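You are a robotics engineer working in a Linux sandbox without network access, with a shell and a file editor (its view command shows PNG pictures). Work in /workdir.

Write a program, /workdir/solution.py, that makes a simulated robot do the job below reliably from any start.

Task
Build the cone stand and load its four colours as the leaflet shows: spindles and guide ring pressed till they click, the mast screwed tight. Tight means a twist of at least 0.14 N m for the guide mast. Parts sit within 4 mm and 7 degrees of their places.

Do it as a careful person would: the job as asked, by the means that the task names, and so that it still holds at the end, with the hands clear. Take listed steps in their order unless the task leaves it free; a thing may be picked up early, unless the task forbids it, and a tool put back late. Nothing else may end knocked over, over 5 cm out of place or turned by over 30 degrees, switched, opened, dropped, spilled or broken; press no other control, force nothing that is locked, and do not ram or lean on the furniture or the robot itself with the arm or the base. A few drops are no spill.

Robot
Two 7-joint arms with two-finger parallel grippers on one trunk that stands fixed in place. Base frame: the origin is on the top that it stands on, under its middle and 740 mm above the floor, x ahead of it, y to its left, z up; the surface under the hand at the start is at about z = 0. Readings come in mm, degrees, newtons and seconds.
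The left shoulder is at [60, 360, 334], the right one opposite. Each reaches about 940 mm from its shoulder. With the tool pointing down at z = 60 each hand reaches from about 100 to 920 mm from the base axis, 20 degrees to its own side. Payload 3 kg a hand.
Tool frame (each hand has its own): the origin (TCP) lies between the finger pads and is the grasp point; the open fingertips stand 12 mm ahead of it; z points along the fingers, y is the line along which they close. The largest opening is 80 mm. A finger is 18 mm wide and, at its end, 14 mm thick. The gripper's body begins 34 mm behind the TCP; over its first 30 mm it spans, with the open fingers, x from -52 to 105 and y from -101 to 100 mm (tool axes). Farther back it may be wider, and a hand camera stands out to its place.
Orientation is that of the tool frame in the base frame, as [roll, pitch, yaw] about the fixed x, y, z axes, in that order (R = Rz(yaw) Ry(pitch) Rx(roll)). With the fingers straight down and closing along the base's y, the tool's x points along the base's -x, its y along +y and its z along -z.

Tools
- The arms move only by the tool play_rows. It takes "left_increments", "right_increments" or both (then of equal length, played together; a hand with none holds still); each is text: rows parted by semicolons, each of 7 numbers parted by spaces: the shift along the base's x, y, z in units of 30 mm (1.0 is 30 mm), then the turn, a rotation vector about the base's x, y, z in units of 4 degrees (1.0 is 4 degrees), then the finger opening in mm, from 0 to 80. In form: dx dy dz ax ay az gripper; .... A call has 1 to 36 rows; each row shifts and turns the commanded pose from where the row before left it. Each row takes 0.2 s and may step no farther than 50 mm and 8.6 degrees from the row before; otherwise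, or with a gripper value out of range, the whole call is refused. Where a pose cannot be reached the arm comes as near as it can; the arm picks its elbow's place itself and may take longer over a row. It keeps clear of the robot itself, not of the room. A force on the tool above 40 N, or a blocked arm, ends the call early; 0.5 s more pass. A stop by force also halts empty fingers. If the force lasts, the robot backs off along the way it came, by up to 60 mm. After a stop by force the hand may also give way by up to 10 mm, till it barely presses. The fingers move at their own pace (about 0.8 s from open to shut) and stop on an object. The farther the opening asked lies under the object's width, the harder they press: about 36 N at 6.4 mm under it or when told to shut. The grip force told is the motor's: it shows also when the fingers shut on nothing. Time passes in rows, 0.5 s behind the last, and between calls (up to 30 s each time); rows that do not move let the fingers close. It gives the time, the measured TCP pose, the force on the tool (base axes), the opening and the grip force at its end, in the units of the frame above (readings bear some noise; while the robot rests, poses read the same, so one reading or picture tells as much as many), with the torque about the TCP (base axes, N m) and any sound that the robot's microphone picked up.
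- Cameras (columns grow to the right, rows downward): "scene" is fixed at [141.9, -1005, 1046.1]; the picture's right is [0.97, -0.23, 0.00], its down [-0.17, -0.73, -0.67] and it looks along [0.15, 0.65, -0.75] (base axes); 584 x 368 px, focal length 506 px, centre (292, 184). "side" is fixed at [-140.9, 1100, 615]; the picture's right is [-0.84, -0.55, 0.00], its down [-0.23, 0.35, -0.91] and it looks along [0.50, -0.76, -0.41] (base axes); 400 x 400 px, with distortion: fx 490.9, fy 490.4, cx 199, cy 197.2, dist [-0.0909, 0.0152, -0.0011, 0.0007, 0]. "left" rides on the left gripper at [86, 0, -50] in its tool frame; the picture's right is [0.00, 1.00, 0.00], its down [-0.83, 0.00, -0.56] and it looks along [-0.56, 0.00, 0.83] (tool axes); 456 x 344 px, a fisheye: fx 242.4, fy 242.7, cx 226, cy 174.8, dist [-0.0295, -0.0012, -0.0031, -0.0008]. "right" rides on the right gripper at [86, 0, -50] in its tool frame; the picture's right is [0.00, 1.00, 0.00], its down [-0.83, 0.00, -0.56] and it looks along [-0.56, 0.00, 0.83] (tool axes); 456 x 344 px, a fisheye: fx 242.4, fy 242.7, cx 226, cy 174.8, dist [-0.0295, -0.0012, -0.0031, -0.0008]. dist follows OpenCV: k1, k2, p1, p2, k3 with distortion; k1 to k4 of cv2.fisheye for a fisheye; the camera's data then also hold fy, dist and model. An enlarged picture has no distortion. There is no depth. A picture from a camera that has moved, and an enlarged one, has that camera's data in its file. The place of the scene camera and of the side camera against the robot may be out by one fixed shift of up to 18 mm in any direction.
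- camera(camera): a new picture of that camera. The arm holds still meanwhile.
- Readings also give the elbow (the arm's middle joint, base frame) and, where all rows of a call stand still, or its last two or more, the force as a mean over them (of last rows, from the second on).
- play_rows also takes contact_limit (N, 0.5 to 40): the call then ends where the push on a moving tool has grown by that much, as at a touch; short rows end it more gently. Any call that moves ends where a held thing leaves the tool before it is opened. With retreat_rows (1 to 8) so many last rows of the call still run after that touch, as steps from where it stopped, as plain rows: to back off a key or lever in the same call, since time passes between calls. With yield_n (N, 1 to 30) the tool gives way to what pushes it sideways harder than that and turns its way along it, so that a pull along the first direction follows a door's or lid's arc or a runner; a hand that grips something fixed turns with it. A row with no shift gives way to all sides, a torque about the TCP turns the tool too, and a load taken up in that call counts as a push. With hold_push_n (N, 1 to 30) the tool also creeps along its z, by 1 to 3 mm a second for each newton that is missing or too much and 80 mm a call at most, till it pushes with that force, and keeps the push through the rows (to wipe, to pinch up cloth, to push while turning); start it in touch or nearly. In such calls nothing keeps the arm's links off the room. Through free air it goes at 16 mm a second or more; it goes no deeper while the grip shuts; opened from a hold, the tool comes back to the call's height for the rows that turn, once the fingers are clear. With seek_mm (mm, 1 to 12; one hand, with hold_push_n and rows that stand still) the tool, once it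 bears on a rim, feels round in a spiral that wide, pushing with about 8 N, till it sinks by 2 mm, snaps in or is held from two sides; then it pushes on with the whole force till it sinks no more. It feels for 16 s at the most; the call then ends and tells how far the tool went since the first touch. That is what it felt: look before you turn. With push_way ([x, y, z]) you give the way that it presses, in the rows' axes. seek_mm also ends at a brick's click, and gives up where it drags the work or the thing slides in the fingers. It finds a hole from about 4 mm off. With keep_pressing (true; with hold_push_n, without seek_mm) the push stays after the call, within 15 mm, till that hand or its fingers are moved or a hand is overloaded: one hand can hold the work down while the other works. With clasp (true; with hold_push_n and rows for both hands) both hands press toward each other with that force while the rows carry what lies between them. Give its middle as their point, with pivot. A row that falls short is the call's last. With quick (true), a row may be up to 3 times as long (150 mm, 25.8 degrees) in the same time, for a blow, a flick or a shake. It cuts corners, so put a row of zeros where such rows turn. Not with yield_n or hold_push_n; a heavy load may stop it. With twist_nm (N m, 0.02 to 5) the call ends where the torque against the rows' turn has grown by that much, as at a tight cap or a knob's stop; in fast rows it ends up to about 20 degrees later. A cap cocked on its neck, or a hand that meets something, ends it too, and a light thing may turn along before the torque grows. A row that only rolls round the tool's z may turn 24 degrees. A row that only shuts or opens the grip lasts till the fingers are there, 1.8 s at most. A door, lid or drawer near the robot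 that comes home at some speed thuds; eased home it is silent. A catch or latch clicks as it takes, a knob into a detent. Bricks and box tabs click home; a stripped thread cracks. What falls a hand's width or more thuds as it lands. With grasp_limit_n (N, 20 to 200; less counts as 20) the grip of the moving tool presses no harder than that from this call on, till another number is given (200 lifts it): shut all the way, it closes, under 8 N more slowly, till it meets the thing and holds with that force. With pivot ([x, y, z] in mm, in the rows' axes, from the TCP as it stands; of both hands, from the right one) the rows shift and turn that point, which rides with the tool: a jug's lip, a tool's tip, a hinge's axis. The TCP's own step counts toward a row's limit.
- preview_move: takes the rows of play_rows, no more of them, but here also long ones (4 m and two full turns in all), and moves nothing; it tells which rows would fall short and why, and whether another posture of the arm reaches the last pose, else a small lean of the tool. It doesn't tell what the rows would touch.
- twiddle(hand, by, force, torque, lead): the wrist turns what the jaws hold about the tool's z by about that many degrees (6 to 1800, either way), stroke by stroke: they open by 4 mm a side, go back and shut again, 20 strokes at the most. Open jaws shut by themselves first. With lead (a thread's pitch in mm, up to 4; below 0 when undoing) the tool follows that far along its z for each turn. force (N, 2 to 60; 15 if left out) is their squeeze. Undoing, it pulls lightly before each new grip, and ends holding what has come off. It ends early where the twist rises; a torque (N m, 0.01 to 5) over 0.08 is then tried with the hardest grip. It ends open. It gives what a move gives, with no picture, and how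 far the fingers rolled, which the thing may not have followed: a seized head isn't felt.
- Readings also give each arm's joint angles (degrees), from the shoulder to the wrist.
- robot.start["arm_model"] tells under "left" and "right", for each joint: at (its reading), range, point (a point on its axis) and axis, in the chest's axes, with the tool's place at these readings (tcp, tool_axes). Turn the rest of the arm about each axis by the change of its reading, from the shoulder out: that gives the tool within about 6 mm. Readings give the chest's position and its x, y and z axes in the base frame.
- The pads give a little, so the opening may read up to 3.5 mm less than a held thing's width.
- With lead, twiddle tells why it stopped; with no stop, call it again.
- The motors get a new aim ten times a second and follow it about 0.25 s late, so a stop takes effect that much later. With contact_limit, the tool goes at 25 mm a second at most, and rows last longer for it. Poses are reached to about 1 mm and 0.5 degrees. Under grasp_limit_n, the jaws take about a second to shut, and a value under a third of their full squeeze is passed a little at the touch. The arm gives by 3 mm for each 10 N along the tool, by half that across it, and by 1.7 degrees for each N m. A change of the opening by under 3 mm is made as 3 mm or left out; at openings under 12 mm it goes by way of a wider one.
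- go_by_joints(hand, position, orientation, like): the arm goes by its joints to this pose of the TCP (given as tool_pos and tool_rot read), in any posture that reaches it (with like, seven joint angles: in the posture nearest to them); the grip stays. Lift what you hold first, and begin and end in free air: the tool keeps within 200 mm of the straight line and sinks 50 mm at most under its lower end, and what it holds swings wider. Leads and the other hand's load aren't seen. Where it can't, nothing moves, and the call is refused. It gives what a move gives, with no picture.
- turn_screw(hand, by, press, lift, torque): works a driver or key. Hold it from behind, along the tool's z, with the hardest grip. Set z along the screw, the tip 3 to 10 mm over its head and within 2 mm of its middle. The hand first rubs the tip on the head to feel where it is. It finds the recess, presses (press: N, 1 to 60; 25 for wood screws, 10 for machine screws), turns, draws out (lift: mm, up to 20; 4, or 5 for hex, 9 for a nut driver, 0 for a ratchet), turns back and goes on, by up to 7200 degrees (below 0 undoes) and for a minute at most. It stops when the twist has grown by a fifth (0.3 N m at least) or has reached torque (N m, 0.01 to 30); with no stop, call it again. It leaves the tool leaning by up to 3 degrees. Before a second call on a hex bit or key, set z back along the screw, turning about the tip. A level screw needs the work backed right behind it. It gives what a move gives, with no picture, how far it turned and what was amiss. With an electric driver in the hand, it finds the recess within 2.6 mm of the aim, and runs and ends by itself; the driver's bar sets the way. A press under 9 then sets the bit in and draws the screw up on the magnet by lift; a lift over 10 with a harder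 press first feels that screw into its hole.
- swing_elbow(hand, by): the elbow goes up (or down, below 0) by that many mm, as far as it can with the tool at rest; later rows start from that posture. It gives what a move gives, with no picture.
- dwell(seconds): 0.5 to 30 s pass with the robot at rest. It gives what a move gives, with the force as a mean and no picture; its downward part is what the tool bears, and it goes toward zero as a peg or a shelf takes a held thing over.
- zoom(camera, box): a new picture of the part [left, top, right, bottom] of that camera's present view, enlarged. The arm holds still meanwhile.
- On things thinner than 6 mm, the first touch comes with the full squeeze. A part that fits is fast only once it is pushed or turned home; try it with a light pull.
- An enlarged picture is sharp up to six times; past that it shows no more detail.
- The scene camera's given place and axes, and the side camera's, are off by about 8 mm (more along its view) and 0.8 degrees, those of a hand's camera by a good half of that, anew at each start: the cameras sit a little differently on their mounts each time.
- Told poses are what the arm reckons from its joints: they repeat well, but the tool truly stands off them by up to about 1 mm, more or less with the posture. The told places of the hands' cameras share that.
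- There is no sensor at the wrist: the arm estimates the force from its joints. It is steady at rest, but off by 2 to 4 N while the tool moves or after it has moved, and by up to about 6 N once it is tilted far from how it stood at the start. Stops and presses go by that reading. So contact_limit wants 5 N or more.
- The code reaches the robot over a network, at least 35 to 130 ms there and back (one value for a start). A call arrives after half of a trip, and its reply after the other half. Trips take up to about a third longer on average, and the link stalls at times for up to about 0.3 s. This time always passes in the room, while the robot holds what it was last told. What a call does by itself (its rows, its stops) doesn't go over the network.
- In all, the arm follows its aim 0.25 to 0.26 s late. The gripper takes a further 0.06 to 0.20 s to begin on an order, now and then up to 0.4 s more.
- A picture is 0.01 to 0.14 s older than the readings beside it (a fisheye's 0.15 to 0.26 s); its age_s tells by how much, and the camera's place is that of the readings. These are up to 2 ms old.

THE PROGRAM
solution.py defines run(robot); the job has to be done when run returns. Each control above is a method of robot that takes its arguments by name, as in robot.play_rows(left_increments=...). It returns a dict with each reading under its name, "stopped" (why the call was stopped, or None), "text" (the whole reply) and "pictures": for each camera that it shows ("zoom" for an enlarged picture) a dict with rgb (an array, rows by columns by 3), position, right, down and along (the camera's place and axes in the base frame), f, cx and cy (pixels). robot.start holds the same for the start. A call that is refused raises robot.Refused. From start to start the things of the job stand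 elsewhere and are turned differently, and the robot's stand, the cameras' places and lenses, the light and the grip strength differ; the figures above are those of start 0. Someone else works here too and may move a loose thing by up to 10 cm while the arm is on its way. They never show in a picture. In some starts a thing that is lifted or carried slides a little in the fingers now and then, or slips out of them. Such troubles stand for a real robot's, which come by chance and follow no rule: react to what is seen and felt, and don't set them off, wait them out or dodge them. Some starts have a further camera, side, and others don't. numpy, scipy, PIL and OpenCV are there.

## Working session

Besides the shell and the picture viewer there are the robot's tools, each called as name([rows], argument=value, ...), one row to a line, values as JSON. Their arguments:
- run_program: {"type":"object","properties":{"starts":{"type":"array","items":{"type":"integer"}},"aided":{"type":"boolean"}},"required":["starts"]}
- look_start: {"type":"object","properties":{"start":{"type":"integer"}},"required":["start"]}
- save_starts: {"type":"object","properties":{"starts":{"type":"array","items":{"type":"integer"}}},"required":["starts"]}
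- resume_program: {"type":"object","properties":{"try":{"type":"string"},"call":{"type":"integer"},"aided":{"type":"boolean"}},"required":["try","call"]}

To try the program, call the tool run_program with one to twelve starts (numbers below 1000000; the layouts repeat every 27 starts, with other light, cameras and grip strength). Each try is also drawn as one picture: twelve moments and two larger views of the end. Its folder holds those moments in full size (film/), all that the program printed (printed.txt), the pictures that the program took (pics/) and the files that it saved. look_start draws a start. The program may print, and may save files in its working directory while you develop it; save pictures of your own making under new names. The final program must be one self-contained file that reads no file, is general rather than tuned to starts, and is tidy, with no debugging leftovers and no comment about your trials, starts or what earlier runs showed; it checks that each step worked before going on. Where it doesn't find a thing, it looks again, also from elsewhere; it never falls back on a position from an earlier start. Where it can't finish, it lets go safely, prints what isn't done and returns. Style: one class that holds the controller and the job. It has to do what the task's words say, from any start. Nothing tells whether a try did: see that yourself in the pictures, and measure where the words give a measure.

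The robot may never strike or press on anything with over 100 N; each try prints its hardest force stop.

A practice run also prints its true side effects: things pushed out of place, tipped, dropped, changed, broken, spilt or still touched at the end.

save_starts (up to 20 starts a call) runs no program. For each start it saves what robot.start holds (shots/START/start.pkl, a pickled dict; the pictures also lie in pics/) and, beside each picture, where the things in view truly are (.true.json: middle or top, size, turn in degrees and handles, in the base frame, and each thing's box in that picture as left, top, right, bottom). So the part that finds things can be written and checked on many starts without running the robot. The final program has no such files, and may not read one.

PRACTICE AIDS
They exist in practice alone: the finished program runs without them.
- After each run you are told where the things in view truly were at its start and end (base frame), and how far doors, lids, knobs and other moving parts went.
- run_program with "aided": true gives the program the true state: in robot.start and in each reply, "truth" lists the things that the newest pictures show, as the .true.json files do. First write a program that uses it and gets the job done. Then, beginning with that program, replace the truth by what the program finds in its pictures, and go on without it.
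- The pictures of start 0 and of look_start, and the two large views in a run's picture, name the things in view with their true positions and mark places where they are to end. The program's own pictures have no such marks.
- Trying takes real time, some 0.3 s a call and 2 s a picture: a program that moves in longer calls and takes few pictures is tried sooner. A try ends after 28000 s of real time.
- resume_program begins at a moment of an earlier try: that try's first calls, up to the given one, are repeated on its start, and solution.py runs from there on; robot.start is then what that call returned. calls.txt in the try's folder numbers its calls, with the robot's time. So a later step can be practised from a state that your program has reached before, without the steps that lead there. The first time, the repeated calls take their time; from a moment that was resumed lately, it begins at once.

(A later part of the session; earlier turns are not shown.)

run_program(starts=[131,132,133,134,135,136,137,138,139,140,141,142], aided=false)

```text
start 131: the program ran to its end; ended at 989 s after 499 calls; force stops 0; side effects: none; picture: runs/036_start131/film.png
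truly, at the start (base frame, mm): cone stand base middle [316.0, 19.0, 8.0], turned -93.0 degrees; felt pad middle [196.0, 305.0, 5.0], turned -107.0 degrees; red embroidery cone middle [401.0, -144.0, 50.0], turned -97.0 degrees; felt pad middle [311.0, 421.0, 5.0], turned -91.0 degrees; yellow embroidery cone middle [204.0, -139.0, 50.0], turned -97.0 degrees; felt pad middle [383.0, 302.0, 5.0], turned -81.0 degrees; green embroidery cone middle [358.0, -252.0, 50.0], turned -105.0 degrees; felt pad middle [499.0, 328.0, 5.0], turned -63.0 degrees; blue embroidery cone middle [288.0, -146.0, 50.0], turned -113.0 degrees; cone spindle middle [254.0, 221.0, 52.0], turned -93.0 degrees; cone spindle middle [304.0, 219.0, 52.0], turned -93.0 degrees; cone spindle middle [354.0, 216.0, 52.0], turned -93.0 degrees; cone spindle middle [404.0, 214.0, 52.0], turned -93.0 degrees; guide mast middle [454.0, 212.0, 95.0], turned -93.0 degrees; guide ring middle [226.0, -397.0, 13.0], turned -95.0 degrees; cone stand leaflet middle [571.0, -95.0, 133.0], turned -94.0 degrees
truly, at the end (base frame, mm): cone stand base middle [316.0, 19.0, 8.0], turned -93.0 degrees; felt pad middle [269.0, 71.0, 20.0], turned 85.0 degrees; red embroidery cone middle [370.0, 64.0, 74.0], turned -55.0 degrees; felt pad middle [363.0, -34.0, 20.0], turned 162.0 degrees; yellow embroidery cone middle [364.0, -34.0, 74.0], turned -131.0 degrees; felt pad middle [263.0, -28.0, 20.0], turned 140.0 degrees; green embroidery cone middle [269.0, 70.0, 74.0], turned -47.0 degrees; felt pad middle [369.0, 66.0, 20.0], turned -64.0 degrees; blue embroidery cone middle [264.0, -29.0, 74.0], turned -146.0 degrees; cone spindle middle [264.0, -28.0, 47.0], turned -151.0 degrees; cone spindle middle [269.0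, 71.0, 47.0], turned 41.0 degrees; cone spindle middle [363.0, -34.0, 47.0], turned -78.0 degrees; cone spindle middle [369.0, 66.0, 47.0], turned -48.0 degrees; guide mast middle [316.0, 19.0, 90.0], turned -107.0 degrees; guide ring middle [316.0, 19.0, 178.0], turned -4.0 degrees; yarn cake middle [740.0, -165.0, 550.0], turned -89.0 degrees
The cone stand is built and loaded.

start 132: the program ran to its end; ended at 1270 s after 488 calls; force stops 0; side effects: none; picture: runs/036_start132/film.png
truly, at the start (base frame, mm): cone stand base middle [302.0, 32.0, 8.0], turned -94.0 degrees; felt pad middle [206.0, 312.0, 5.0], turned -90.0 degrees; red embroidery cone middle [412.0, -187.0, 50.0], turned -117.0 degrees; felt pad middle [253.0, 412.0, 5.0], turned -110.0 degrees; yellow embroidery cone middle [201.0, -171.0, 50.0], turned -103.0 degrees; felt pad middle [396.0, 299.0, 5.0], turned -106.0 degrees; green embroidery cone middle [310.0, -239.0, 50.0], turned -90.0 degrees; felt pad middle [492.0, 293.0, 5.0], turned -96.0 degrees; blue embroidery cone middle [283.0, -146.0, 50.0], turned -94.0 degrees; cone spindle middle [205.0, 186.0, 52.0], turned -84.0 degrees; cone spindle middle [255.0, 191.0, 52.0], turned -84.0 degrees; cone spindle middle [305.0, 196.0, 52.0], turned -84.0 degrees; cone spindle middle [354.0, 202.0, 52.0], turned -84.0 degrees; guide mast middle [404.0, 207.0, 95.0], turned -84.0 degrees; guide ring middle [270.0, -371.0, 13.0], turned -88.0 degrees; cone stand leaflet middle [663.0, 69.0, 133.0], turned -90.0 degrees
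truly, at the end (base frame, mm): cone stand base middle [302.0, 32.0, 8.0], turned -94.0 degrees; felt pad middle [189.0, 393.0, 5.0], turned -96.0 degrees; red embroidery cone middle [412.0, -187.0, 50.0], turned -117.0 degrees; felt pad middle [253.0, 412.0, 5.0], turned -110.0 degrees; yellow embroidery cone middle [201.0, -171.0, 50.0], turned -103.0 degrees; felt pad middle [396.0, 299.0, 5.0], turned -106.0 degrees; green embroidery cone middle [310.0, -239.0, 50.0], turned -90.0 degrees; felt pad middle [492.0, 293.0, 5.0], turned -96.0 degrees; blue embroidery cone middle [283.0, -146.0, 50.0], turned -94.0 degrees; cone spindle middle [248.0, -14.0, 47.0], turned -126.0 degrees; cone spindle middle [255.0, 86.0, 47.0], turned 41.0 degrees; cone spindle middle [348.0, -21.0, 47.0], turned -94.0 degrees; cone spindle middle [355.0, 79.0, 47.0], turned -49.0 degrees; guide mast middle [302.0, 32.0, 90.0], turned 175.0 degrees; guide ring middle [270.0, -371.0, 13.0], turned -88.0 degrees; ribbon reel middle [744.0, 380.0, 11.0], turned -80.0 degrees
Trying again: the felt pad slipped out of the left hand
Trying again: no hand could get at the felt pad
Trying again: no hand could get at the felt pad
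Trying again: no hand could get at the felt pad
Trying again: no hand could get at the felt pad
Trying again: no hand could get at the felt pad
Trying again: no hand could get at the felt pad
Trying again: no hand could get at the felt pad
Trying again: no hand could get at the felt pad
Trying again: no hand could get at the felt pad
Trying again: no hand could get at the felt pad
Trying again: the left hand met something on its way down to the felt pad
Stopping: too many attempts at one step
Not done: felt pad, felt pad, felt pad, felt pad, red cone, yellow cone, green cone, blue cone, guide ring

start 133: the program ran to its end; ended at 990 s after 505 calls; force stops 0; side effects: none; picture: runs/036_start133/film.png
truly, at the start (base frame, mm): cone stand base middle [373.0, 37.0, 8.0], turned -92.0 degrees; felt pad middle [201.0, 305.0, 5.0], turned -112.0 degrees; red embroidery cone middle [447.0, -123.0, 50.0], turned -107.0 degrees; felt pad middle [300.0, 380.0, 5.0], turned -118.0 degrees; yellow embroidery cone middle [312.0, -267.0, 50.0], turned -79.0 degrees; felt pad middle [517.0, 278.0, 5.0], turned -62.0 degrees; green embroidery cone middle [411.0, -255.0, 50.0], turned -127.0 degrees; felt pad middle [478.0, 393.0, 5.0], turned -80.0 degrees; blue embroidery cone middle [269.0, -178.0, 50.0], turned -64.0 degrees; cone spindle middle [225.0, 207.0, 52.0], turned -87.0 degrees; cone spindle middle [275.0, 210.0, 52.0], turned -87.0 degrees; cone spindle middle [324.0, 212.0, 52.0], turned -87.0 degrees; cone spindle middle [374.0, 215.0, 52.0], turned -87.0 degrees; guide mast middle [424.0, 217.0, 95.0], turned -87.0 degrees; guide ring middle [325.0, -418.0, 13.0], turned -86.0 degrees; cone stand leaflet middle [644.0, -54.0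, 133.0], turned -77.0 degrees
truly, at the end (base frame, mm): cone stand base middle [373.0, 37.0, 8.0], turned -92.0 degrees; felt pad middle [424.0, 86.0, 20.0], turned -55.0 degrees; red embroidery cone middle [425.0, 85.0, 74.0], turned -63.0 degrees; felt pad middle [421.0, -14.0, 20.0], turned 151.0 degrees; yellow embroidery cone middle [420.0, -14.0, 74.0], turned -111.0 degrees; felt pad middle [321.0, -12.0, 20.0], turned -138.0 degrees; green embroidery cone middle [325.0, 88.0, 74.0], turned -69.0 degrees; felt pad middle [325.0, 89.0, 20.0], turned 14.0 degrees; blue embroidery cone middle [322.0, -13.0, 74.0], turned -80.0 degrees; cone spindle middle [321.0, -11.0, 47.0], turned -137.0 degrees; cone spindle middle [324.0, 89.0, 47.0], turned 43.0 degrees; cone spindle middle [421.0, -14.0, 47.0], turned -91.0 degrees; cone spindle middle [424.0, 86.0, 47.0], turned -136.0 degrees; guide mast middle [373.0, 37.0, 90.0], turned -87.0 degrees; guide ring middle [373.0, 37.0, 178.0], turned -46.0 degrees; yarn cake middle [740.0, 379.0, 550.0], turned -93.0 degrees
The cone stand is built and loaded.

start 134: the program ran to its end; ended at 1051 s after 546 calls; force stops 0; side effects: none; picture: runs/036_start134/film.png
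truly, at the start (base frame, mm): cone stand base middle [325.0, 11.0, 8.0], turned -99.0 degrees; felt pad middle [184.0, 297.0, 5.0], turned -113.0 degrees; red embroidery cone middle [375.0, -154.0, 50.0], turned -83.0 degrees; felt pad middle [275.0, 299.0, 5.0], turned -108.0 degrees; yellow embroidery cone middle [164.0, -170.0, 50.0], turned -60.0 degrees; felt pad middle [395.0, 300.0, 5.0], turned -106.0 degrees; green embroidery cone middle [417.0, -249.0, 50.0], turned -123.0 degrees; felt pad middle [282.0, 422.0, 5.0], turned -92.0 degrees; blue embroidery cone middle [277.0, -174.0, 50.0], turned -84.0 degrees; cone spindle middle [296.0, 203.0, 52.0], turned -92.0 degrees; cone spindle middle [346.0, 201.0, 52.0], turned -92.0 degrees; cone spindle middle [396.0, 199.0, 52.0], turned -92.0 degrees; cone spindle middle [446.0, 198.0, 52.0], turned -92.0 degrees; guide mast middle [496.0, 196.0, 95.0], turned -92.0 degrees; guide ring middle [407.0, -446.0, 13.0], turned -96.0 degrees; cone stand leaflet middle [664.0, -98.0, 133.0], turned -97.0 degrees
truly, at the end (base frame, mm): cone stand base middle [325.0, 11.0, 8.0], turned -99.0 degrees; felt pad middle [268.0, -31.0, 20.0], turned 155.0 degrees; red embroidery cone middle [384.0, 51.0, 74.0], turned -46.0 degrees; felt pad middle [284.0, 68.0, 20.0], turned 7.0 degrees; yellow embroidery cone middle [366.0, -46.0, 74.0], turned -100.0 degrees; felt pad middle [382.0, 53.0, 20.0], turned -70.0 degrees; green embroidery cone middle [284.0, 67.0, 74.0], turned -71.0 degrees; felt pad middle [367.0, -47.0, 20.0], turned -174.0 degrees; blue embroidery cone middle [267.0, -30.0, 74.0], turned -107.0 degrees; cone spindle middle [268.0, -31.0, 47.0], turned 5.0 degrees; cone spindle middle [283.0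, 68.0, 47.0], turned 36.0 degrees; cone spindle middle [367.0, -47.0, 47.0], turned -99.0 degrees; cone spindle middle [382.0, 52.0, 47.0], turned -54.0 degrees; guide mast middle [325.0, 11.0, 90.0], turned -174.0 degrees; guide ring middle [325.0, 11.0, 178.0], turned -7.0 degrees; yarn cake middle [740.0, -370.0, 550.0], turned -95.0 degrees
The cone stand is built and loaded.

start 135: the program ran to its end; ended at 2509 s after 1265 calls; force stops 0; side effects: none; picture: runs/036_start135/film.png
truly, at the start (base frame, mm): cone stand base middle [363.0, 11.0, 8.0], turned -85.0 degrees; felt pad middle [164.0, 253.0, 5.0], turned -68.0 degrees; red embroidery cone middle [445.0, -142.0, 50.0], turned -72.0 degrees; felt pad middle [298.0, 392.0, 5.0], turned -55.0 degrees; yellow embroidery cone middle [241.0, -270.0, 50.0], turned -78.0 degrees; felt pad middle [371.0, 291.0, 5.0], turned -83.0 degrees; green embroidery cone middle [464.0, -266.0, 50.0], turned -76.0 degrees; felt pad middle [487.0, 374.0, 5.0], turned -116.0 degrees; blue embroidery cone middle [330.0, -158.0, 50.0], turned -102.0 degrees; cone spindle middle [259.0, 206.0, 52.0], turned -98.0 degrees; cone spindle middle [309.0, 199.0, 52.0], turned -98.0 degrees; cone spindle middle [358.0, 192.0, 52.0], turned -98.0 degrees; cone spindle middle [408.0, 185.0, 52.0], turned -98.0 degrees; guide mast middle [457.0, 178.0, 95.0], turned -98.0 degrees; guide ring middle [271.0, -436.0, 13.0], turned -107.0 degrees; cone stand leaflet middle [636.0, -90.0, 133.0], turned -96.0 degrees
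truly, at the end (base frame, mm): cone stand base middle [363.0, 11.0, 8.0], turned -85.0 degrees; felt pad middle [318.0, -43.0, 20.0], turned -131.0 degrees; red embroidery cone middle [408.0, 66.0, 74.0], turned -7.0 degrees; felt pad middle [418.0, -34.0, 20.0], turned -172.0 degrees; yellow embroidery cone middle [419.0, -34.0, 74.0], turned -27.0 degrees; felt pad middle [408.0, 66.0, 20.0], turned -98.0 degrees; green embroidery cone middle [309.0, 55.0, 74.0], turned -25.0 degrees; felt pad middle [309.0, 56.0, 20.0], turned 69.0 degrees; blue embroidery cone middle [317.0, -42.0, 74.0], turned -127.0 degrees; cone spindle middle [318.0, -43.0, 47.0], turned -54.0 degrees; cone spindle middle [309.0, 56.0, 47.0], turned 51.0 degrees; cone spindle middle [418.0, -34.0, 47.0], turned -85.0 degrees; cone spindle middle [409.0, 65.0, 47.0], turned -129.0 degrees; guide mast middle [363.0, 11.0, 90.0], turned -98.0 degrees; guide ring middle [363.0, 11.0, 178.0], turned -39.0 degrees; cone stand leaflet middle [636.0, -90.0, 133.0], turned -96.0 degrees
Trying again: the spindle slipped out of the left hand
Trying again: the spindle slipped out of the right hand
Trying again: the spindle slipped out of the right hand
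Trying again: the felt pad slipped out of the left hand
Trying again: no hand could get at the felt pad
Trying again: no hand could get at the felt pad
Trying again: no hand could get at the felt pad
Trying again: no hand could get at the felt pad
Trying again: no hand could get at the felt pad
Trying again: no hand could get at the felt pad
Trying again: no hand could get at the felt pad
Trying again: no hand could get at the felt pad
Trying again: the red cone slipped out of the left hand
Trying again: the yellow cone is not home
Trying again: the fingers missed the guide ring
The cone stand is built and loaded.

start 136: the program ran to its end; ended at 967 s after 497 calls; force stops 0; side effects: none; picture: runs/036_start136/film.png
truly, at the start (base frame, mm): cone stand base middle [326.0, 19.0, 8.0], turned -71.0 degrees; felt pad middle [298.0, 281.0, 5.0], turned -91.0 degrees; red embroidery cone middle [412.0, -184.0, 50.0], turned -106.0 degrees; felt pad middle [278.0, 356.0, 5.0], turned -92.0 degrees; yellow embroidery cone middle [190.0, -255.0, 50.0], turned -71.0 degrees; felt pad middle [413.0, 297.0, 5.0], turned -56.0 degrees; green embroidery cone middle [401.0, -272.0, 50.0], turned -78.0 degrees; felt pad middle [380.0, 422.0, 5.0], turned -76.0 degrees; blue embroidery cone middle [285.0, -209.0, 50.0], turned -93.0 degrees; cone spindle middle [222.0, 191.0, 52.0], turned -91.0 degrees; cone spindle middle [272.0, 191.0, 52.0], turned -91.0 degrees; cone spindle middle [322.0, 190.0, 52.0], turned -91.0 degrees; cone spindle middle [372.0, 189.0, 52.0], turned -91.0 degrees; guide mast middle [422.0, 189.0, 95.0], turned -91.0 degrees; guide ring middle [273.0, -391.0, 13.0], turned -92.0 degrees; cone stand leaflet middle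 [592.0, -13.0, 133.0], turned -99.0 degrees
truly, at the end (base frame, mm): cone stand base middle [325.0, 19.0, 8.0], turned -71.0 degrees; felt pad middle [294.0, -45.0, 20.0], turned 154.0 degrees; red embroidery cone middle [356.0, 82.0, 74.0], turned -131.0 degrees; felt pad middle [388.0, -13.0, 20.0], turned -138.0 degrees; yellow embroidery cone middle [389.0, -12.0, 74.0], turned -37.0 degrees; felt pad middle [356.0, 83.0, 20.0], turned -18.0 degrees; green embroidery cone middle [261.0, 49.0, 74.0], turned -28.0 degrees; felt pad middle [261.0, 49.0, 20.0], turned 107.0 degrees; blue embroidery cone middle [296.0, -46.0, 74.0], turned -88.0 degrees; cone spindle middle [294.0, -45.0, 47.0], turned -116.0 degrees; cone spindle middle [261.0, 49.0, 47.0], turned -26.0 degrees; cone spindle middle [389.0, -12.0, 47.0], turned 154.0 degrees; cone spindle middle [356.0, 82.0, 47.0], turned -27.0 degrees; guide mast middle [325.0, 19.0, 90.0], turned -130.0 degrees; guide ring middle [325.0, 19.0, 178.0], turned -26.0 degrees; hooped cloth middle [686.0, -492.0, 5.0], turned -89.0 degrees
The cone stand is built and loaded.

start 137: the program ran to its end; ended at 932 s after 491 calls; force stops 0; side effects: none; picture: runs/036_start137/film.png
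truly, at the start (base frame, mm): cone stand base middle [361.0, -3.0, 8.0], turned -77.0 degrees; felt pad middle [211.0, 314.0, 5.0], turned -69.0 degrees; red embroidery cone middle [363.0, -190.0, 50.0], turned -84.0 degrees; felt pad middle [309.0, 319.0, 5.0], turned -121.0 degrees; yellow embroidery cone middle [263.0, -277.0, 50.0], turned -111.0 degrees; felt pad middle [440.0, 302.0, 5.0], turned -80.0 degrees; green embroidery cone middle [467.0, -232.0, 50.0], turned -77.0 degrees; felt pad middle [401.0, 415.0, 5.0], turned -54.0 degrees; blue embroidery cone middle [232.0, -176.0, 50.0], turned -65.0 degrees; cone spindle middle [239.0, 192.0, 52.0], turned -87.0 degrees; cone spindle middle [289.0, 195.0, 52.0], turned -87.0 degrees; cone spindle middle [339.0, 197.0, 52.0], turned -87.0 degrees; cone spindle middle [389.0, 200.0, 52.0], turned -87.0 degrees; guide mast middle [439.0, 202.0, 95.0], turned -87.0 degrees; guide ring middle [446.0, -416.0, 13.0], turned -115.0 degrees; cone stand leaflet middle [631.0, -27.0, 133.0], turned -85.0 degrees
truly, at the end (base frame, mm): cone stand base middle [361.0, -3.0, 8.0], turned -77.0 degrees; felt pad middle [399.0, 56.0, 20.0], turned -32.0 degrees; red embroidery cone middle [397.0, 57.0, 74.0], turned -101.0 degrees; felt pad middle [301.0, 35.0, 20.0], turned 88.0 degrees; yellow embroidery cone middle [419.0, -41.0, 74.0], turned -113.0 degrees; felt pad middle [323.0, -63.0, 20.0], turned -115.0 degrees; green embroidery cone middle [301.0, 34.0, 74.0], turned -25.0 degrees; felt pad middle [421.0, -42.0, 20.0], turned -132.0 degrees; blue embroidery cone middle [323.0, -63.0, 74.0], turned -67.0 degrees; cone spindle middle [323.0, -63.0, 47.0], turned -122.0 degrees; cone spindle middle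 [301.0, 35.0, 47.0], turned -31.0 degrees; cone spindle middle [420.0, -41.0, 47.0], turned 148.0 degrees; cone spindle middle [399.0, 57.0, 47.0], turned -122.0 degrees; guide mast middle [361.0, -3.0, 90.0], turned -93.0 degrees; guide ring middle [361.0, -3.0, 178.0], turned -31.0 degrees; yarn cake middle [740.0, -370.0, 550.0], turned -95.0 degrees
The cone stand is built and loaded.

start 138: the program ran to its end; ended at 1026 s after 545 calls; force stops 0; side effects: none; picture: runs/036_start138/film.png
truly, at the start (base frame, mm): cone stand base middle [359.0, -6.0, 8.0], turned -86.0 degrees; felt pad middle [248.0, 296.0, 5.0], turned -82.0 degrees; red embroidery cone middle [405.0, -171.0, 50.0], turned -69.0 degrees; felt pad middle [319.0, 415.0, 5.0], turned -93.0 degrees; yellow embroidery cone middle [205.0, -291.0, 50.0], turned -57.0 degrees; felt pad middle [515.0, 256.0, 5.0], turned -54.0 degrees; green embroidery cone middle [396.0, -278.0, 50.0], turned -98.0 degrees; felt pad middle [423.0, 424.0, 5.0], turned -71.0 degrees; blue embroidery cone middle [279.0, -185.0, 50.0], turned -52.0 degrees; cone spindle middle [229.0, 183.0, 52.0], turned -82.0 degrees; cone spindle middle [279.0, 190.0, 52.0], turned -82.0 degrees; cone spindle middle [328.0, 197.0, 52.0], turned -82.0 degrees; cone spindle middle [378.0, 204.0, 52.0], turned -82.0 degrees; guide mast middle [427.0, 211.0, 95.0], turned -82.0 degrees; guide ring middle [369.0, -410.0, 13.0], turned -91.0 degrees; cone stand leaflet middle [638.0, -43.0, 133.0], turned -98.0 degrees
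truly, at the end (base frame, mm): cone stand base middle [359.0, -6.0, 8.0], turned -86.0 degrees; felt pad middle [405.0, 47.0, 20.0], turned -167.0 degrees; red embroidery cone middle [406.0, 46.0, 74.0], turned -5.0 degrees; felt pad middle [313.0, -59.0, 20.0], turned 168.0 degrees; yellow embroidery cone middle [412.0, -52.0, 74.0], turned -23.0 degrees; felt pad middle [412.0, -52.0, 20.0], turned -111.0 degrees; green embroidery cone middle [307.0, 39.0, 74.0], turned -33.0 degrees; felt pad middle [305.0, 40.0, 20.0], turned 97.0 degrees; blue embroidery cone middle [311.0, -60.0, 74.0], turned -62.0 degrees; cone spindle middle [312.0, -59.0, 47.0], turned -116.0 degrees; cone spindle middle [306.0, 41.0, 47.0], turned 49.0 degrees; cone spindle middle [412.0, -52.0, 48.0], turned -103.0 degrees; cone spindle middle [405.0, 47.0, 47.0], turned -41.0 degrees; guide mast middle [359.0, -6.0, 90.0], turned -176.0 degrees; guide ring middle [359.0, -6.0, 178.0], turned -40.0 degrees; hooped cloth middle [685.0, -492.0, 5.0], turned -89.0 degrees
The cone stand is built and loaded.

start 139: the program ran to its end; ended at 967 s after 498 calls; force stops 0; side effects: none; picture: runs/036_start139/film.png
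truly, at the start (base frame, mm): cone stand base middle [368.0, 7.0, 8.0], turned -110.0 degrees; felt pad middle [300.0, 289.0, 5.0], turned -95.0 degrees; red embroidery cone middle [405.0, -175.0, 50.0], turned -87.0 degrees; felt pad middle [298.0, 380.0, 5.0], turned -78.0 degrees; yellow embroidery cone middle [319.0, -259.0, 50.0], turned -93.0 degrees; felt pad middle [441.0, 299.0, 5.0], turned -68.0 degrees; green embroidery cone middle [441.0, -267.0, 50.0], turned -54.0 degrees; felt pad middle [380.0, 415.0, 5.0], turned -83.0 degrees; blue embroidery cone middle [304.0, -167.0, 50.0], turned -85.0 degrees; cone spindle middle [217.0, 210.0, 52.0], turned -99.0 degrees; cone spindle middle [267.0, 202.0, 52.0], turned -99.0 degrees; cone spindle middle [316.0, 195.0, 52.0], turned -99.0 degrees; cone spindle middle [366.0, 187.0, 52.0], turned -99.0 degrees; guide mast middle [415.0, 180.0, 95.0], turned -99.0 degrees; guide ring middle [278.0, -417.0, 13.0], turned -113.0 degrees; cone stand leaflet middle [647.0, 53.0, 133.0], turned -87.0 degrees
truly, at the end (base frame, mm): cone stand base middle [368.0, 7.0, 8.0], turned -110.0 degrees; felt pad middle [304.0, -23.0, 20.0], turned 125.0 degrees; red embroidery cone middle [433.0, 35.0, 74.0], turned -46.0 degrees; felt pad middle [432.0, 36.0, 20.0], turned -124.0 degrees; yellow embroidery cone middle [397.0, -58.0, 74.0], turned -144.0 degrees; felt pad middle [398.0, -58.0, 20.0], turned -148.0 degrees; green embroidery cone middle [339.0, 69.0, 74.0], turned -14.0 degrees; felt pad middle [338.0, 71.0, 20.0], turned -28.0 degrees; blue embroidery cone middle [303.0, -25.0, 74.0], turned -45.0 degrees; cone spindle middle [304.0, -24.0, 47.0], turned -168.0 degrees; cone spindle middle [338.0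, 71.0, 47.0], turned 25.0 degrees; cone spindle middle [398.0, -57.0, 47.0], turned -95.0 degrees; cone spindle middle [432.0, 37.0, 47.0], turned -65.0 degrees; guide mast middle [368.0, 7.0, 90.0], turned -94.0 degrees; guide ring middle [368.0, 7.0, 178.0], turned -65.0 degrees; hooped cloth middle [686.0, -492.0, 5.0], turned -89.0 degrees
The cone stand is built and loaded.

start 140: the program ran to its end; ended at 1020 s after 501 calls; force stops 0; side effects: none; picture: runs/036_start140/film.png
truly, at the start (base frame, mm): cone stand base middle [310.0, 38.0, 8.0], turned -93.0 degrees; felt pad middle [230.0, 306.0, 5.0], turned -83.0 degrees; red embroidery cone middle [399.0, -155.0, 50.0], turned -66.0 degrees; felt pad middle [283.0, 408.0, 5.0], turned -78.0 degrees; yellow embroidery cone middle [201.0, -241.0, 50.0], turned -101.0 degrees; felt pad middle [498.0, 301.0, 5.0], turned -66.0 degrees; green embroidery cone middle [356.0, -250.0, 50.0], turned -117.0 degrees; felt pad middle [500.0, 398.0, 5.0], turned -81.0 degrees; blue embroidery cone middle [215.0, -112.0, 50.0], turned -76.0 degrees; cone spindle middle [293.0, 215.0, 52.0], turned -91.0 degrees; cone spindle middle [343.0, 214.0, 52.0], turned -91.0 degrees; cone spindle middle [393.0, 213.0, 52.0], turned -91.0 degrees; cone spindle middle [443.0, 212.0, 52.0], turned -91.0 degrees; guide mast middle [493.0, 211.0, 95.0], turned -91.0 degrees; guide ring middle [328.0, -436.0, 13.0], turned -56.0 degrees; cone stand leaflet middle [574.0, -56.0, 133.0], turned -94.0 degrees
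truly, at the end (base frame, mm): cone stand base middle [310.0, 38.0, 8.0], turned -93.0 degrees; felt pad middle [358.0, -15.0, 20.0], turned -162.0 degrees; red embroidery cone middle [364.0, 84.0, 74.0], turned -10.0 degrees; felt pad middle [362.0, 85.0, 20.0], turned -95.0 degrees; yellow embroidery cone middle [357.0, -15.0, 74.0], turned -89.0 degrees; felt pad middle [263.0, 90.0, 20.0], turned -128.0 degrees; green embroidery cone middle [262.0, 90.0, 74.0], turned 46.0 degrees; felt pad middle [258.0, -11.0, 20.0], turned -174.0 degrees; blue embroidery cone middle [257.0, -10.0, 74.0], turned -94.0 degrees; cone spindle middle [258.0, -10.0, 47.0], turned -152.0 degrees; cone spindle middle [263.0, 90.0, 47.0], turned 42.0 degrees; cone spindle middle [358.0, -14.0, 47.0], turned -92.0 degrees; cone spindle middle [362.0, 85.0, 47.0], turned -19.0 degrees; guide mast middle [310.0, 38.0, 90.0], turned -48.0 degrees; guide ring middle [310.0, 38.0, 178.0], turned -2.0 degrees; hooped cloth middle [686.0, -492.0, 5.0], turned -89.0 degrees
The cone stand is built and loaded.

start 141: the program ran to its end; ended at 1041 s after 518 calls; force stops 0; side effects: none; picture: runs/036_start141/film.png
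truly, at the start (base frame, mm): cone stand base middle [362.0, 31.0, 8.0], turned -96.0 degrees; felt pad middle [254.0, 301.0, 5.0], turned -102.0 degrees; red embroidery cone middle [435.0, -173.0, 50.0], turned -64.0 degrees; felt pad middle [290.0, 399.0, 5.0], turned -108.0 degrees; yellow embroidery cone middle [176.0, -244.0, 50.0], turned -106.0 degrees; felt pad middle [453.0, 305.0, 5.0], turned -122.0 degrees; green embroidery cone middle [291.0, -245.0, 50.0], turned -79.0 degrees; felt pad middle [489.0, 397.0, 5.0], turned -73.0 degrees; blue embroidery cone middle [156.0, -61.0, 50.0], turned -93.0 degrees; cone spindle middle [221.0, 203.0, 52.0], turned -94.0 degrees; cone spindle middle [271.0, 200.0, 52.0], turned -94.0 degrees; cone spindle middle [321.0, 197.0, 52.0], turned -94.0 degrees; cone spindle middle [371.0, 194.0, 52.0], turned -94.0 degrees; guide mast middle [421.0, 191.0, 95.0], turned -94.0 degrees; guide ring middle [228.0, -408.0, 13.0], turned -88.0 degrees; cone stand leaflet middle [590.0, -50.0, 133.0], turned -90.0 degrees
truly, at the end (base frame, mm): cone stand base middle [362.0, 31.0, 8.0], turned -96.0 degrees; felt pad middle [417.0, 74.0, 20.0], turned -63.0 degrees; red embroidery cone middle [418.0, 74.0, 74.0], turned -23.0 degrees; felt pad middle [407.0, -25.0, 20.0], turned -130.0 degrees; yellow embroidery cone middle [406.0, -24.0, 74.0], turned -68.0 degrees; felt pad middle [307.0, -14.0, 20.0], turned 157.0 degrees; green embroidery cone middle [318.0, 85.0, 74.0], turned -10.0 degrees; felt pad middle [318.0, 86.0, 20.0], turned 10.0 degrees; blue embroidery cone middle [307.0, -15.0, 74.0], turned -114.0 degrees; cone spindle middle [307.0, -14.0, 47.0], turned -141.0 degrees; cone spindle middle [318.0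, 86.0, 47.0], turned 39.0 degrees; cone spindle middle [407.0, -24.0, 48.0], turned -96.0 degrees; cone spindle middle [417.0, 75.0, 47.0], turned -141.0 degrees; guide mast middle [362.0, 31.0, 90.0], turned -95.0 degrees; guide ring middle [362.0, 31.0, 178.0], turned -6.0 degrees; yarn cake middle [740.0, -370.0, 550.0], turned -95.0 degrees
The cone stand is built and loaded.

start 142: the program ran to its end; ended at 965 s after 511 calls; force stops 0; side effects: none; picture: runs/036_start142/film.png
truly, at the start (base frame, mm): cone stand base middle [292.0, -2.0, 8.0], turned -108.0 degrees; felt pad middle [305.0, 312.0, 5.0], turned -100.0 degrees; red embroidery cone middle [445.0, -190.0, 50.0], turned -68.0 degrees; felt pad middle [217.0, 313.0, 5.0], turned -80.0 degrees; yellow embroidery cone middle [198.0, -245.0, 50.0], turned -95.0 degrees; felt pad middle [468.0, 309.0, 5.0], turned -88.0 degrees; green embroidery cone middle [409.0, -275.0, 50.0], turned -92.0 degrees; felt pad middle [499.0, 407.0, 5.0], turned -107.0 degrees; blue embroidery cone middle [296.0, -199.0, 50.0], turned -88.0 degrees; cone spindle middle [239.0, 176.0, 52.0], turned -79.0 degrees; cone spindle middle [288.0, 186.0, 52.0], turned -79.0 degrees; cone spindle middle [337.0, 195.0, 52.0], turned -79.0 degrees; cone spindle middle [386.0, 204.0, 52.0], turned -79.0 degrees; guide mast middle [435.0, 214.0, 95.0], turned -79.0 degrees; guide ring middle [224.0, -435.0, 13.0], turned -123.0 degrees; ribbon reel middle [701.0, 500.0, 11.0], turned -101.0 degrees
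truly, at the end (base frame, mm): cone stand base middle [293.0, -3.0, 8.0], turned -109.0 degrees; felt pad middle [324.0, -66.0, 20.0], turned -104.0 degrees; red embroidery cone middle [358.0, 27.0, 74.0], turned -27.0 degrees; felt pad middle [357.0, 28.0, 20.0], turned -55.0 degrees; yellow embroidery cone middle [324.0, -66.0, 74.0], turned -99.0 degrees; felt pad middle [231.0, -35.0, 20.0], turned 147.0 degrees; green embroidery cone middle [262.0, 59.0, 74.0], turned -51.0 degrees; felt pad middle [262.0, 60.0, 20.0], turned -34.0 degrees; blue embroidery cone middle [229.0, -34.0, 74.0], turned -136.0 degrees; cone spindle middle [230.0, -35.0, 47.0], turned 12.0 degrees; cone spindle middle [262.0, 60.0, 47.0], turned 26.0 degrees; cone spindle middle [325.0, -66.0, 48.0], turned -93.0 degrees; cone spindle middle [357.0, 28.0, 47.0], turned -64.0 degrees; guide mast middle [293.0, -3.0, 90.0], turned -180.0 degrees; guide ring middle [293.0, -3.0, 178.0], turned -27.0 degrees; yarn cake middle [740.0, -165.0, 550.0], turned -89.0 degrees
The cone stand is built and loaded.
```

View /workdir/runs/036_start132/film.png

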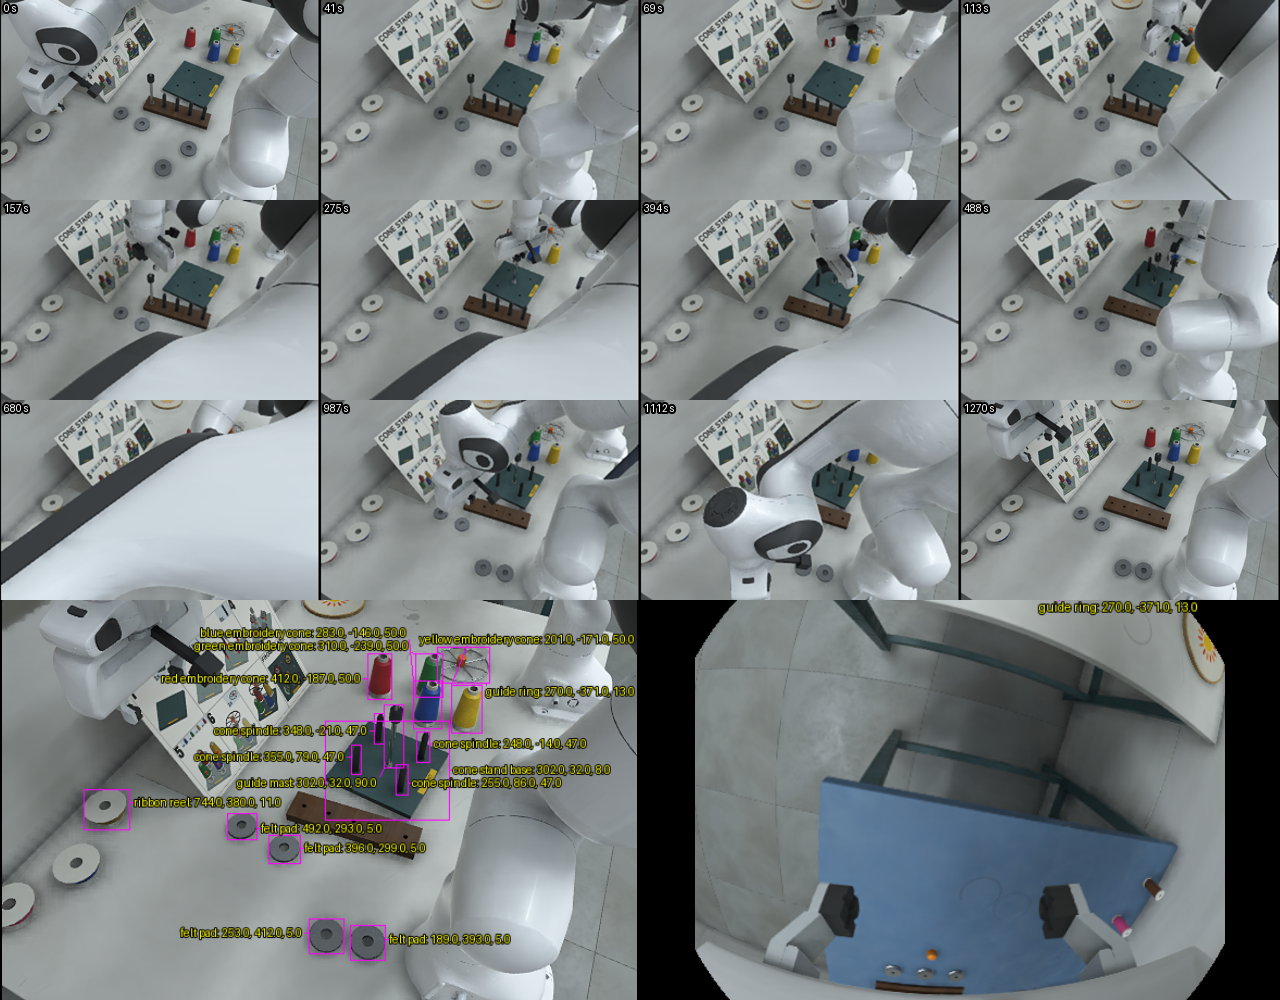

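```bash
cd /workdir; ls runs/036_start132; ls runs/036_start132/pics | tail -50 | tr '\n' ' '; wc -l runs/036_start132/calls.txt; sed -n 290,400p runs/036_start132/calls.txt | cut -c1-200
```

```text
calls.txt
film
film.png
pics
printed.txt
solution.py
294_left.json 294_left.png 295_zoom.json 295_zoom.png 302_zoom.json 302_zoom.png 309_left.json 309_left.png 312_left.json 312_left.png 332_left.json 332_left.png 335_left.json 335_left.png 360_right.json 360_right.png 386_left.json 386_left.png 389_left.json 389_left.png 402_left.json 402_left.png 405_left.json 405_left.png 418_left.json 418_left.png 422_left.json 422_left.png 435_left.json 435_left.png 438_left.json 438_left.png 451_left.json 451_left.png 454_left.json 454_left.png 472_left.json 472_left.png 476_left.json 476_left.png 492_left.json 492_left.png 495_left.json 495_left.png 519_right.json 519_right.png 532_left.json 532_left.png 533_zoom.json 533_zoom.png 488 runs/036_start132/calls.txt
290 609.6 s play_rows
291 610.9 s dwell
292 610.9 s camera
293 612.7 s play_rows
294 613.9 s dwell
295 614.0 s camera
296 645.4 s play_rows
297 648.9 s play_rows
298 650.4 s go_by_joints
299 653.1 s go_by_joints
300 657.9 s go_by_joints
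301 662.8 s play_rows
302 664.5 s go_by_joints
303 669.2 s play_rows
304 670.9 s go_by_joints
305 673.0 s play_rows
306 674.0 s play_rows
307 674.9 s play_rows
308 679.7 s play_rows
309 680.5 s play_rows
310 682.2 s play_rows
311 684.8 s play_rows
312 686.1 s play_rows
313 687.3 s go_by_joints
314 688.5 s play_rows
315 690.6 s play_rows
316 694.0 s play_rows
317 695.2 s dwell
318 695.2 s camera
319 731.0 s play_rows
320 732.5 s go_by_joints
321 736.6 s play_rows
322 738.4 s go_by_joints
323 743.1 s go_by_joints
324 745.4 s go_by_joints
325 749.8 s play_rows
326 751.3 s go_by_joints
327 753.6 s play_rows
328 754.6 s play_rows
329 755.5 s play_rows
330 761.4 s play_rows
331 762.2 s play_rows
332 762.9 s play_rows
333 765.4 s play_rows
334 770.5 s play_rows
335 773.4 s play_rows
336 775.9 s play_rows
337 780.7 s go_by_joints
338 783.1 s play_rows
339 785.5 s play_rows
340 786.9 s play_rows
341 788.1 s dwell
342 788.2 s camera
343 790.0 s play_rows
344 791.2 s dwell
345 791.3 s camera
346 823.6 s play_rows
347 826.0 s play_rows
348 827.0 s play_rows
349 827.9 s play_rows
350 831.7 s play_rows
351 834.3 s play_rows
352 835.7 s play_rows
353 836.7 s play_rows
354 838.6 s play_rows
355 840.6 s play_rows
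356 841.9 s dwell
357 841.9 s camera
358 843.7 s play_rows
359 845.0 s dwell
360 845.1 s camera
361 877.5 s play_rows
362 879.9 s play_rows
363 880.9 s play_rows
364 881.8 s play_rows
365 885.6 s play_rows
366 888.2 s play_rows
367 889.5 s play_rows
368 890.5 s play_rows
369 892.5 s play_rows
370 894.5 s play_rows
371 895.8 s dwell
372 895.8 s camera
373 897.6 s play_rows
374 899.0 s go_by_joints
375 900.2 s dwell
376 900.3 s camera
377 932.7 s play_rows
378 935.0 s play_rows
379 936.0 s play_rows
380 937.0 s play_rows
381 940.8 s play_rows
382 943.4 s play_rows
383 944.8 s play_rows
384 946.3 s play_rows
385 948.3 s play_rows
386 950.2 s play_rows
387 951.5 s dwell
388 951.6 s camera
389 953.4 s play_rows
390 954.6 s dwell
391 954.7 s camera
392 987.0 s play_rows
393 989.4 s play_rows
394 990.4 s play_rows
395 991.3 s play_rows
396 995.2 s play_rows
397 997.7 s play_rows
398 999.1 s play_rows
399 1000.6 s play_rows
400 1002.5 s play_rows
```

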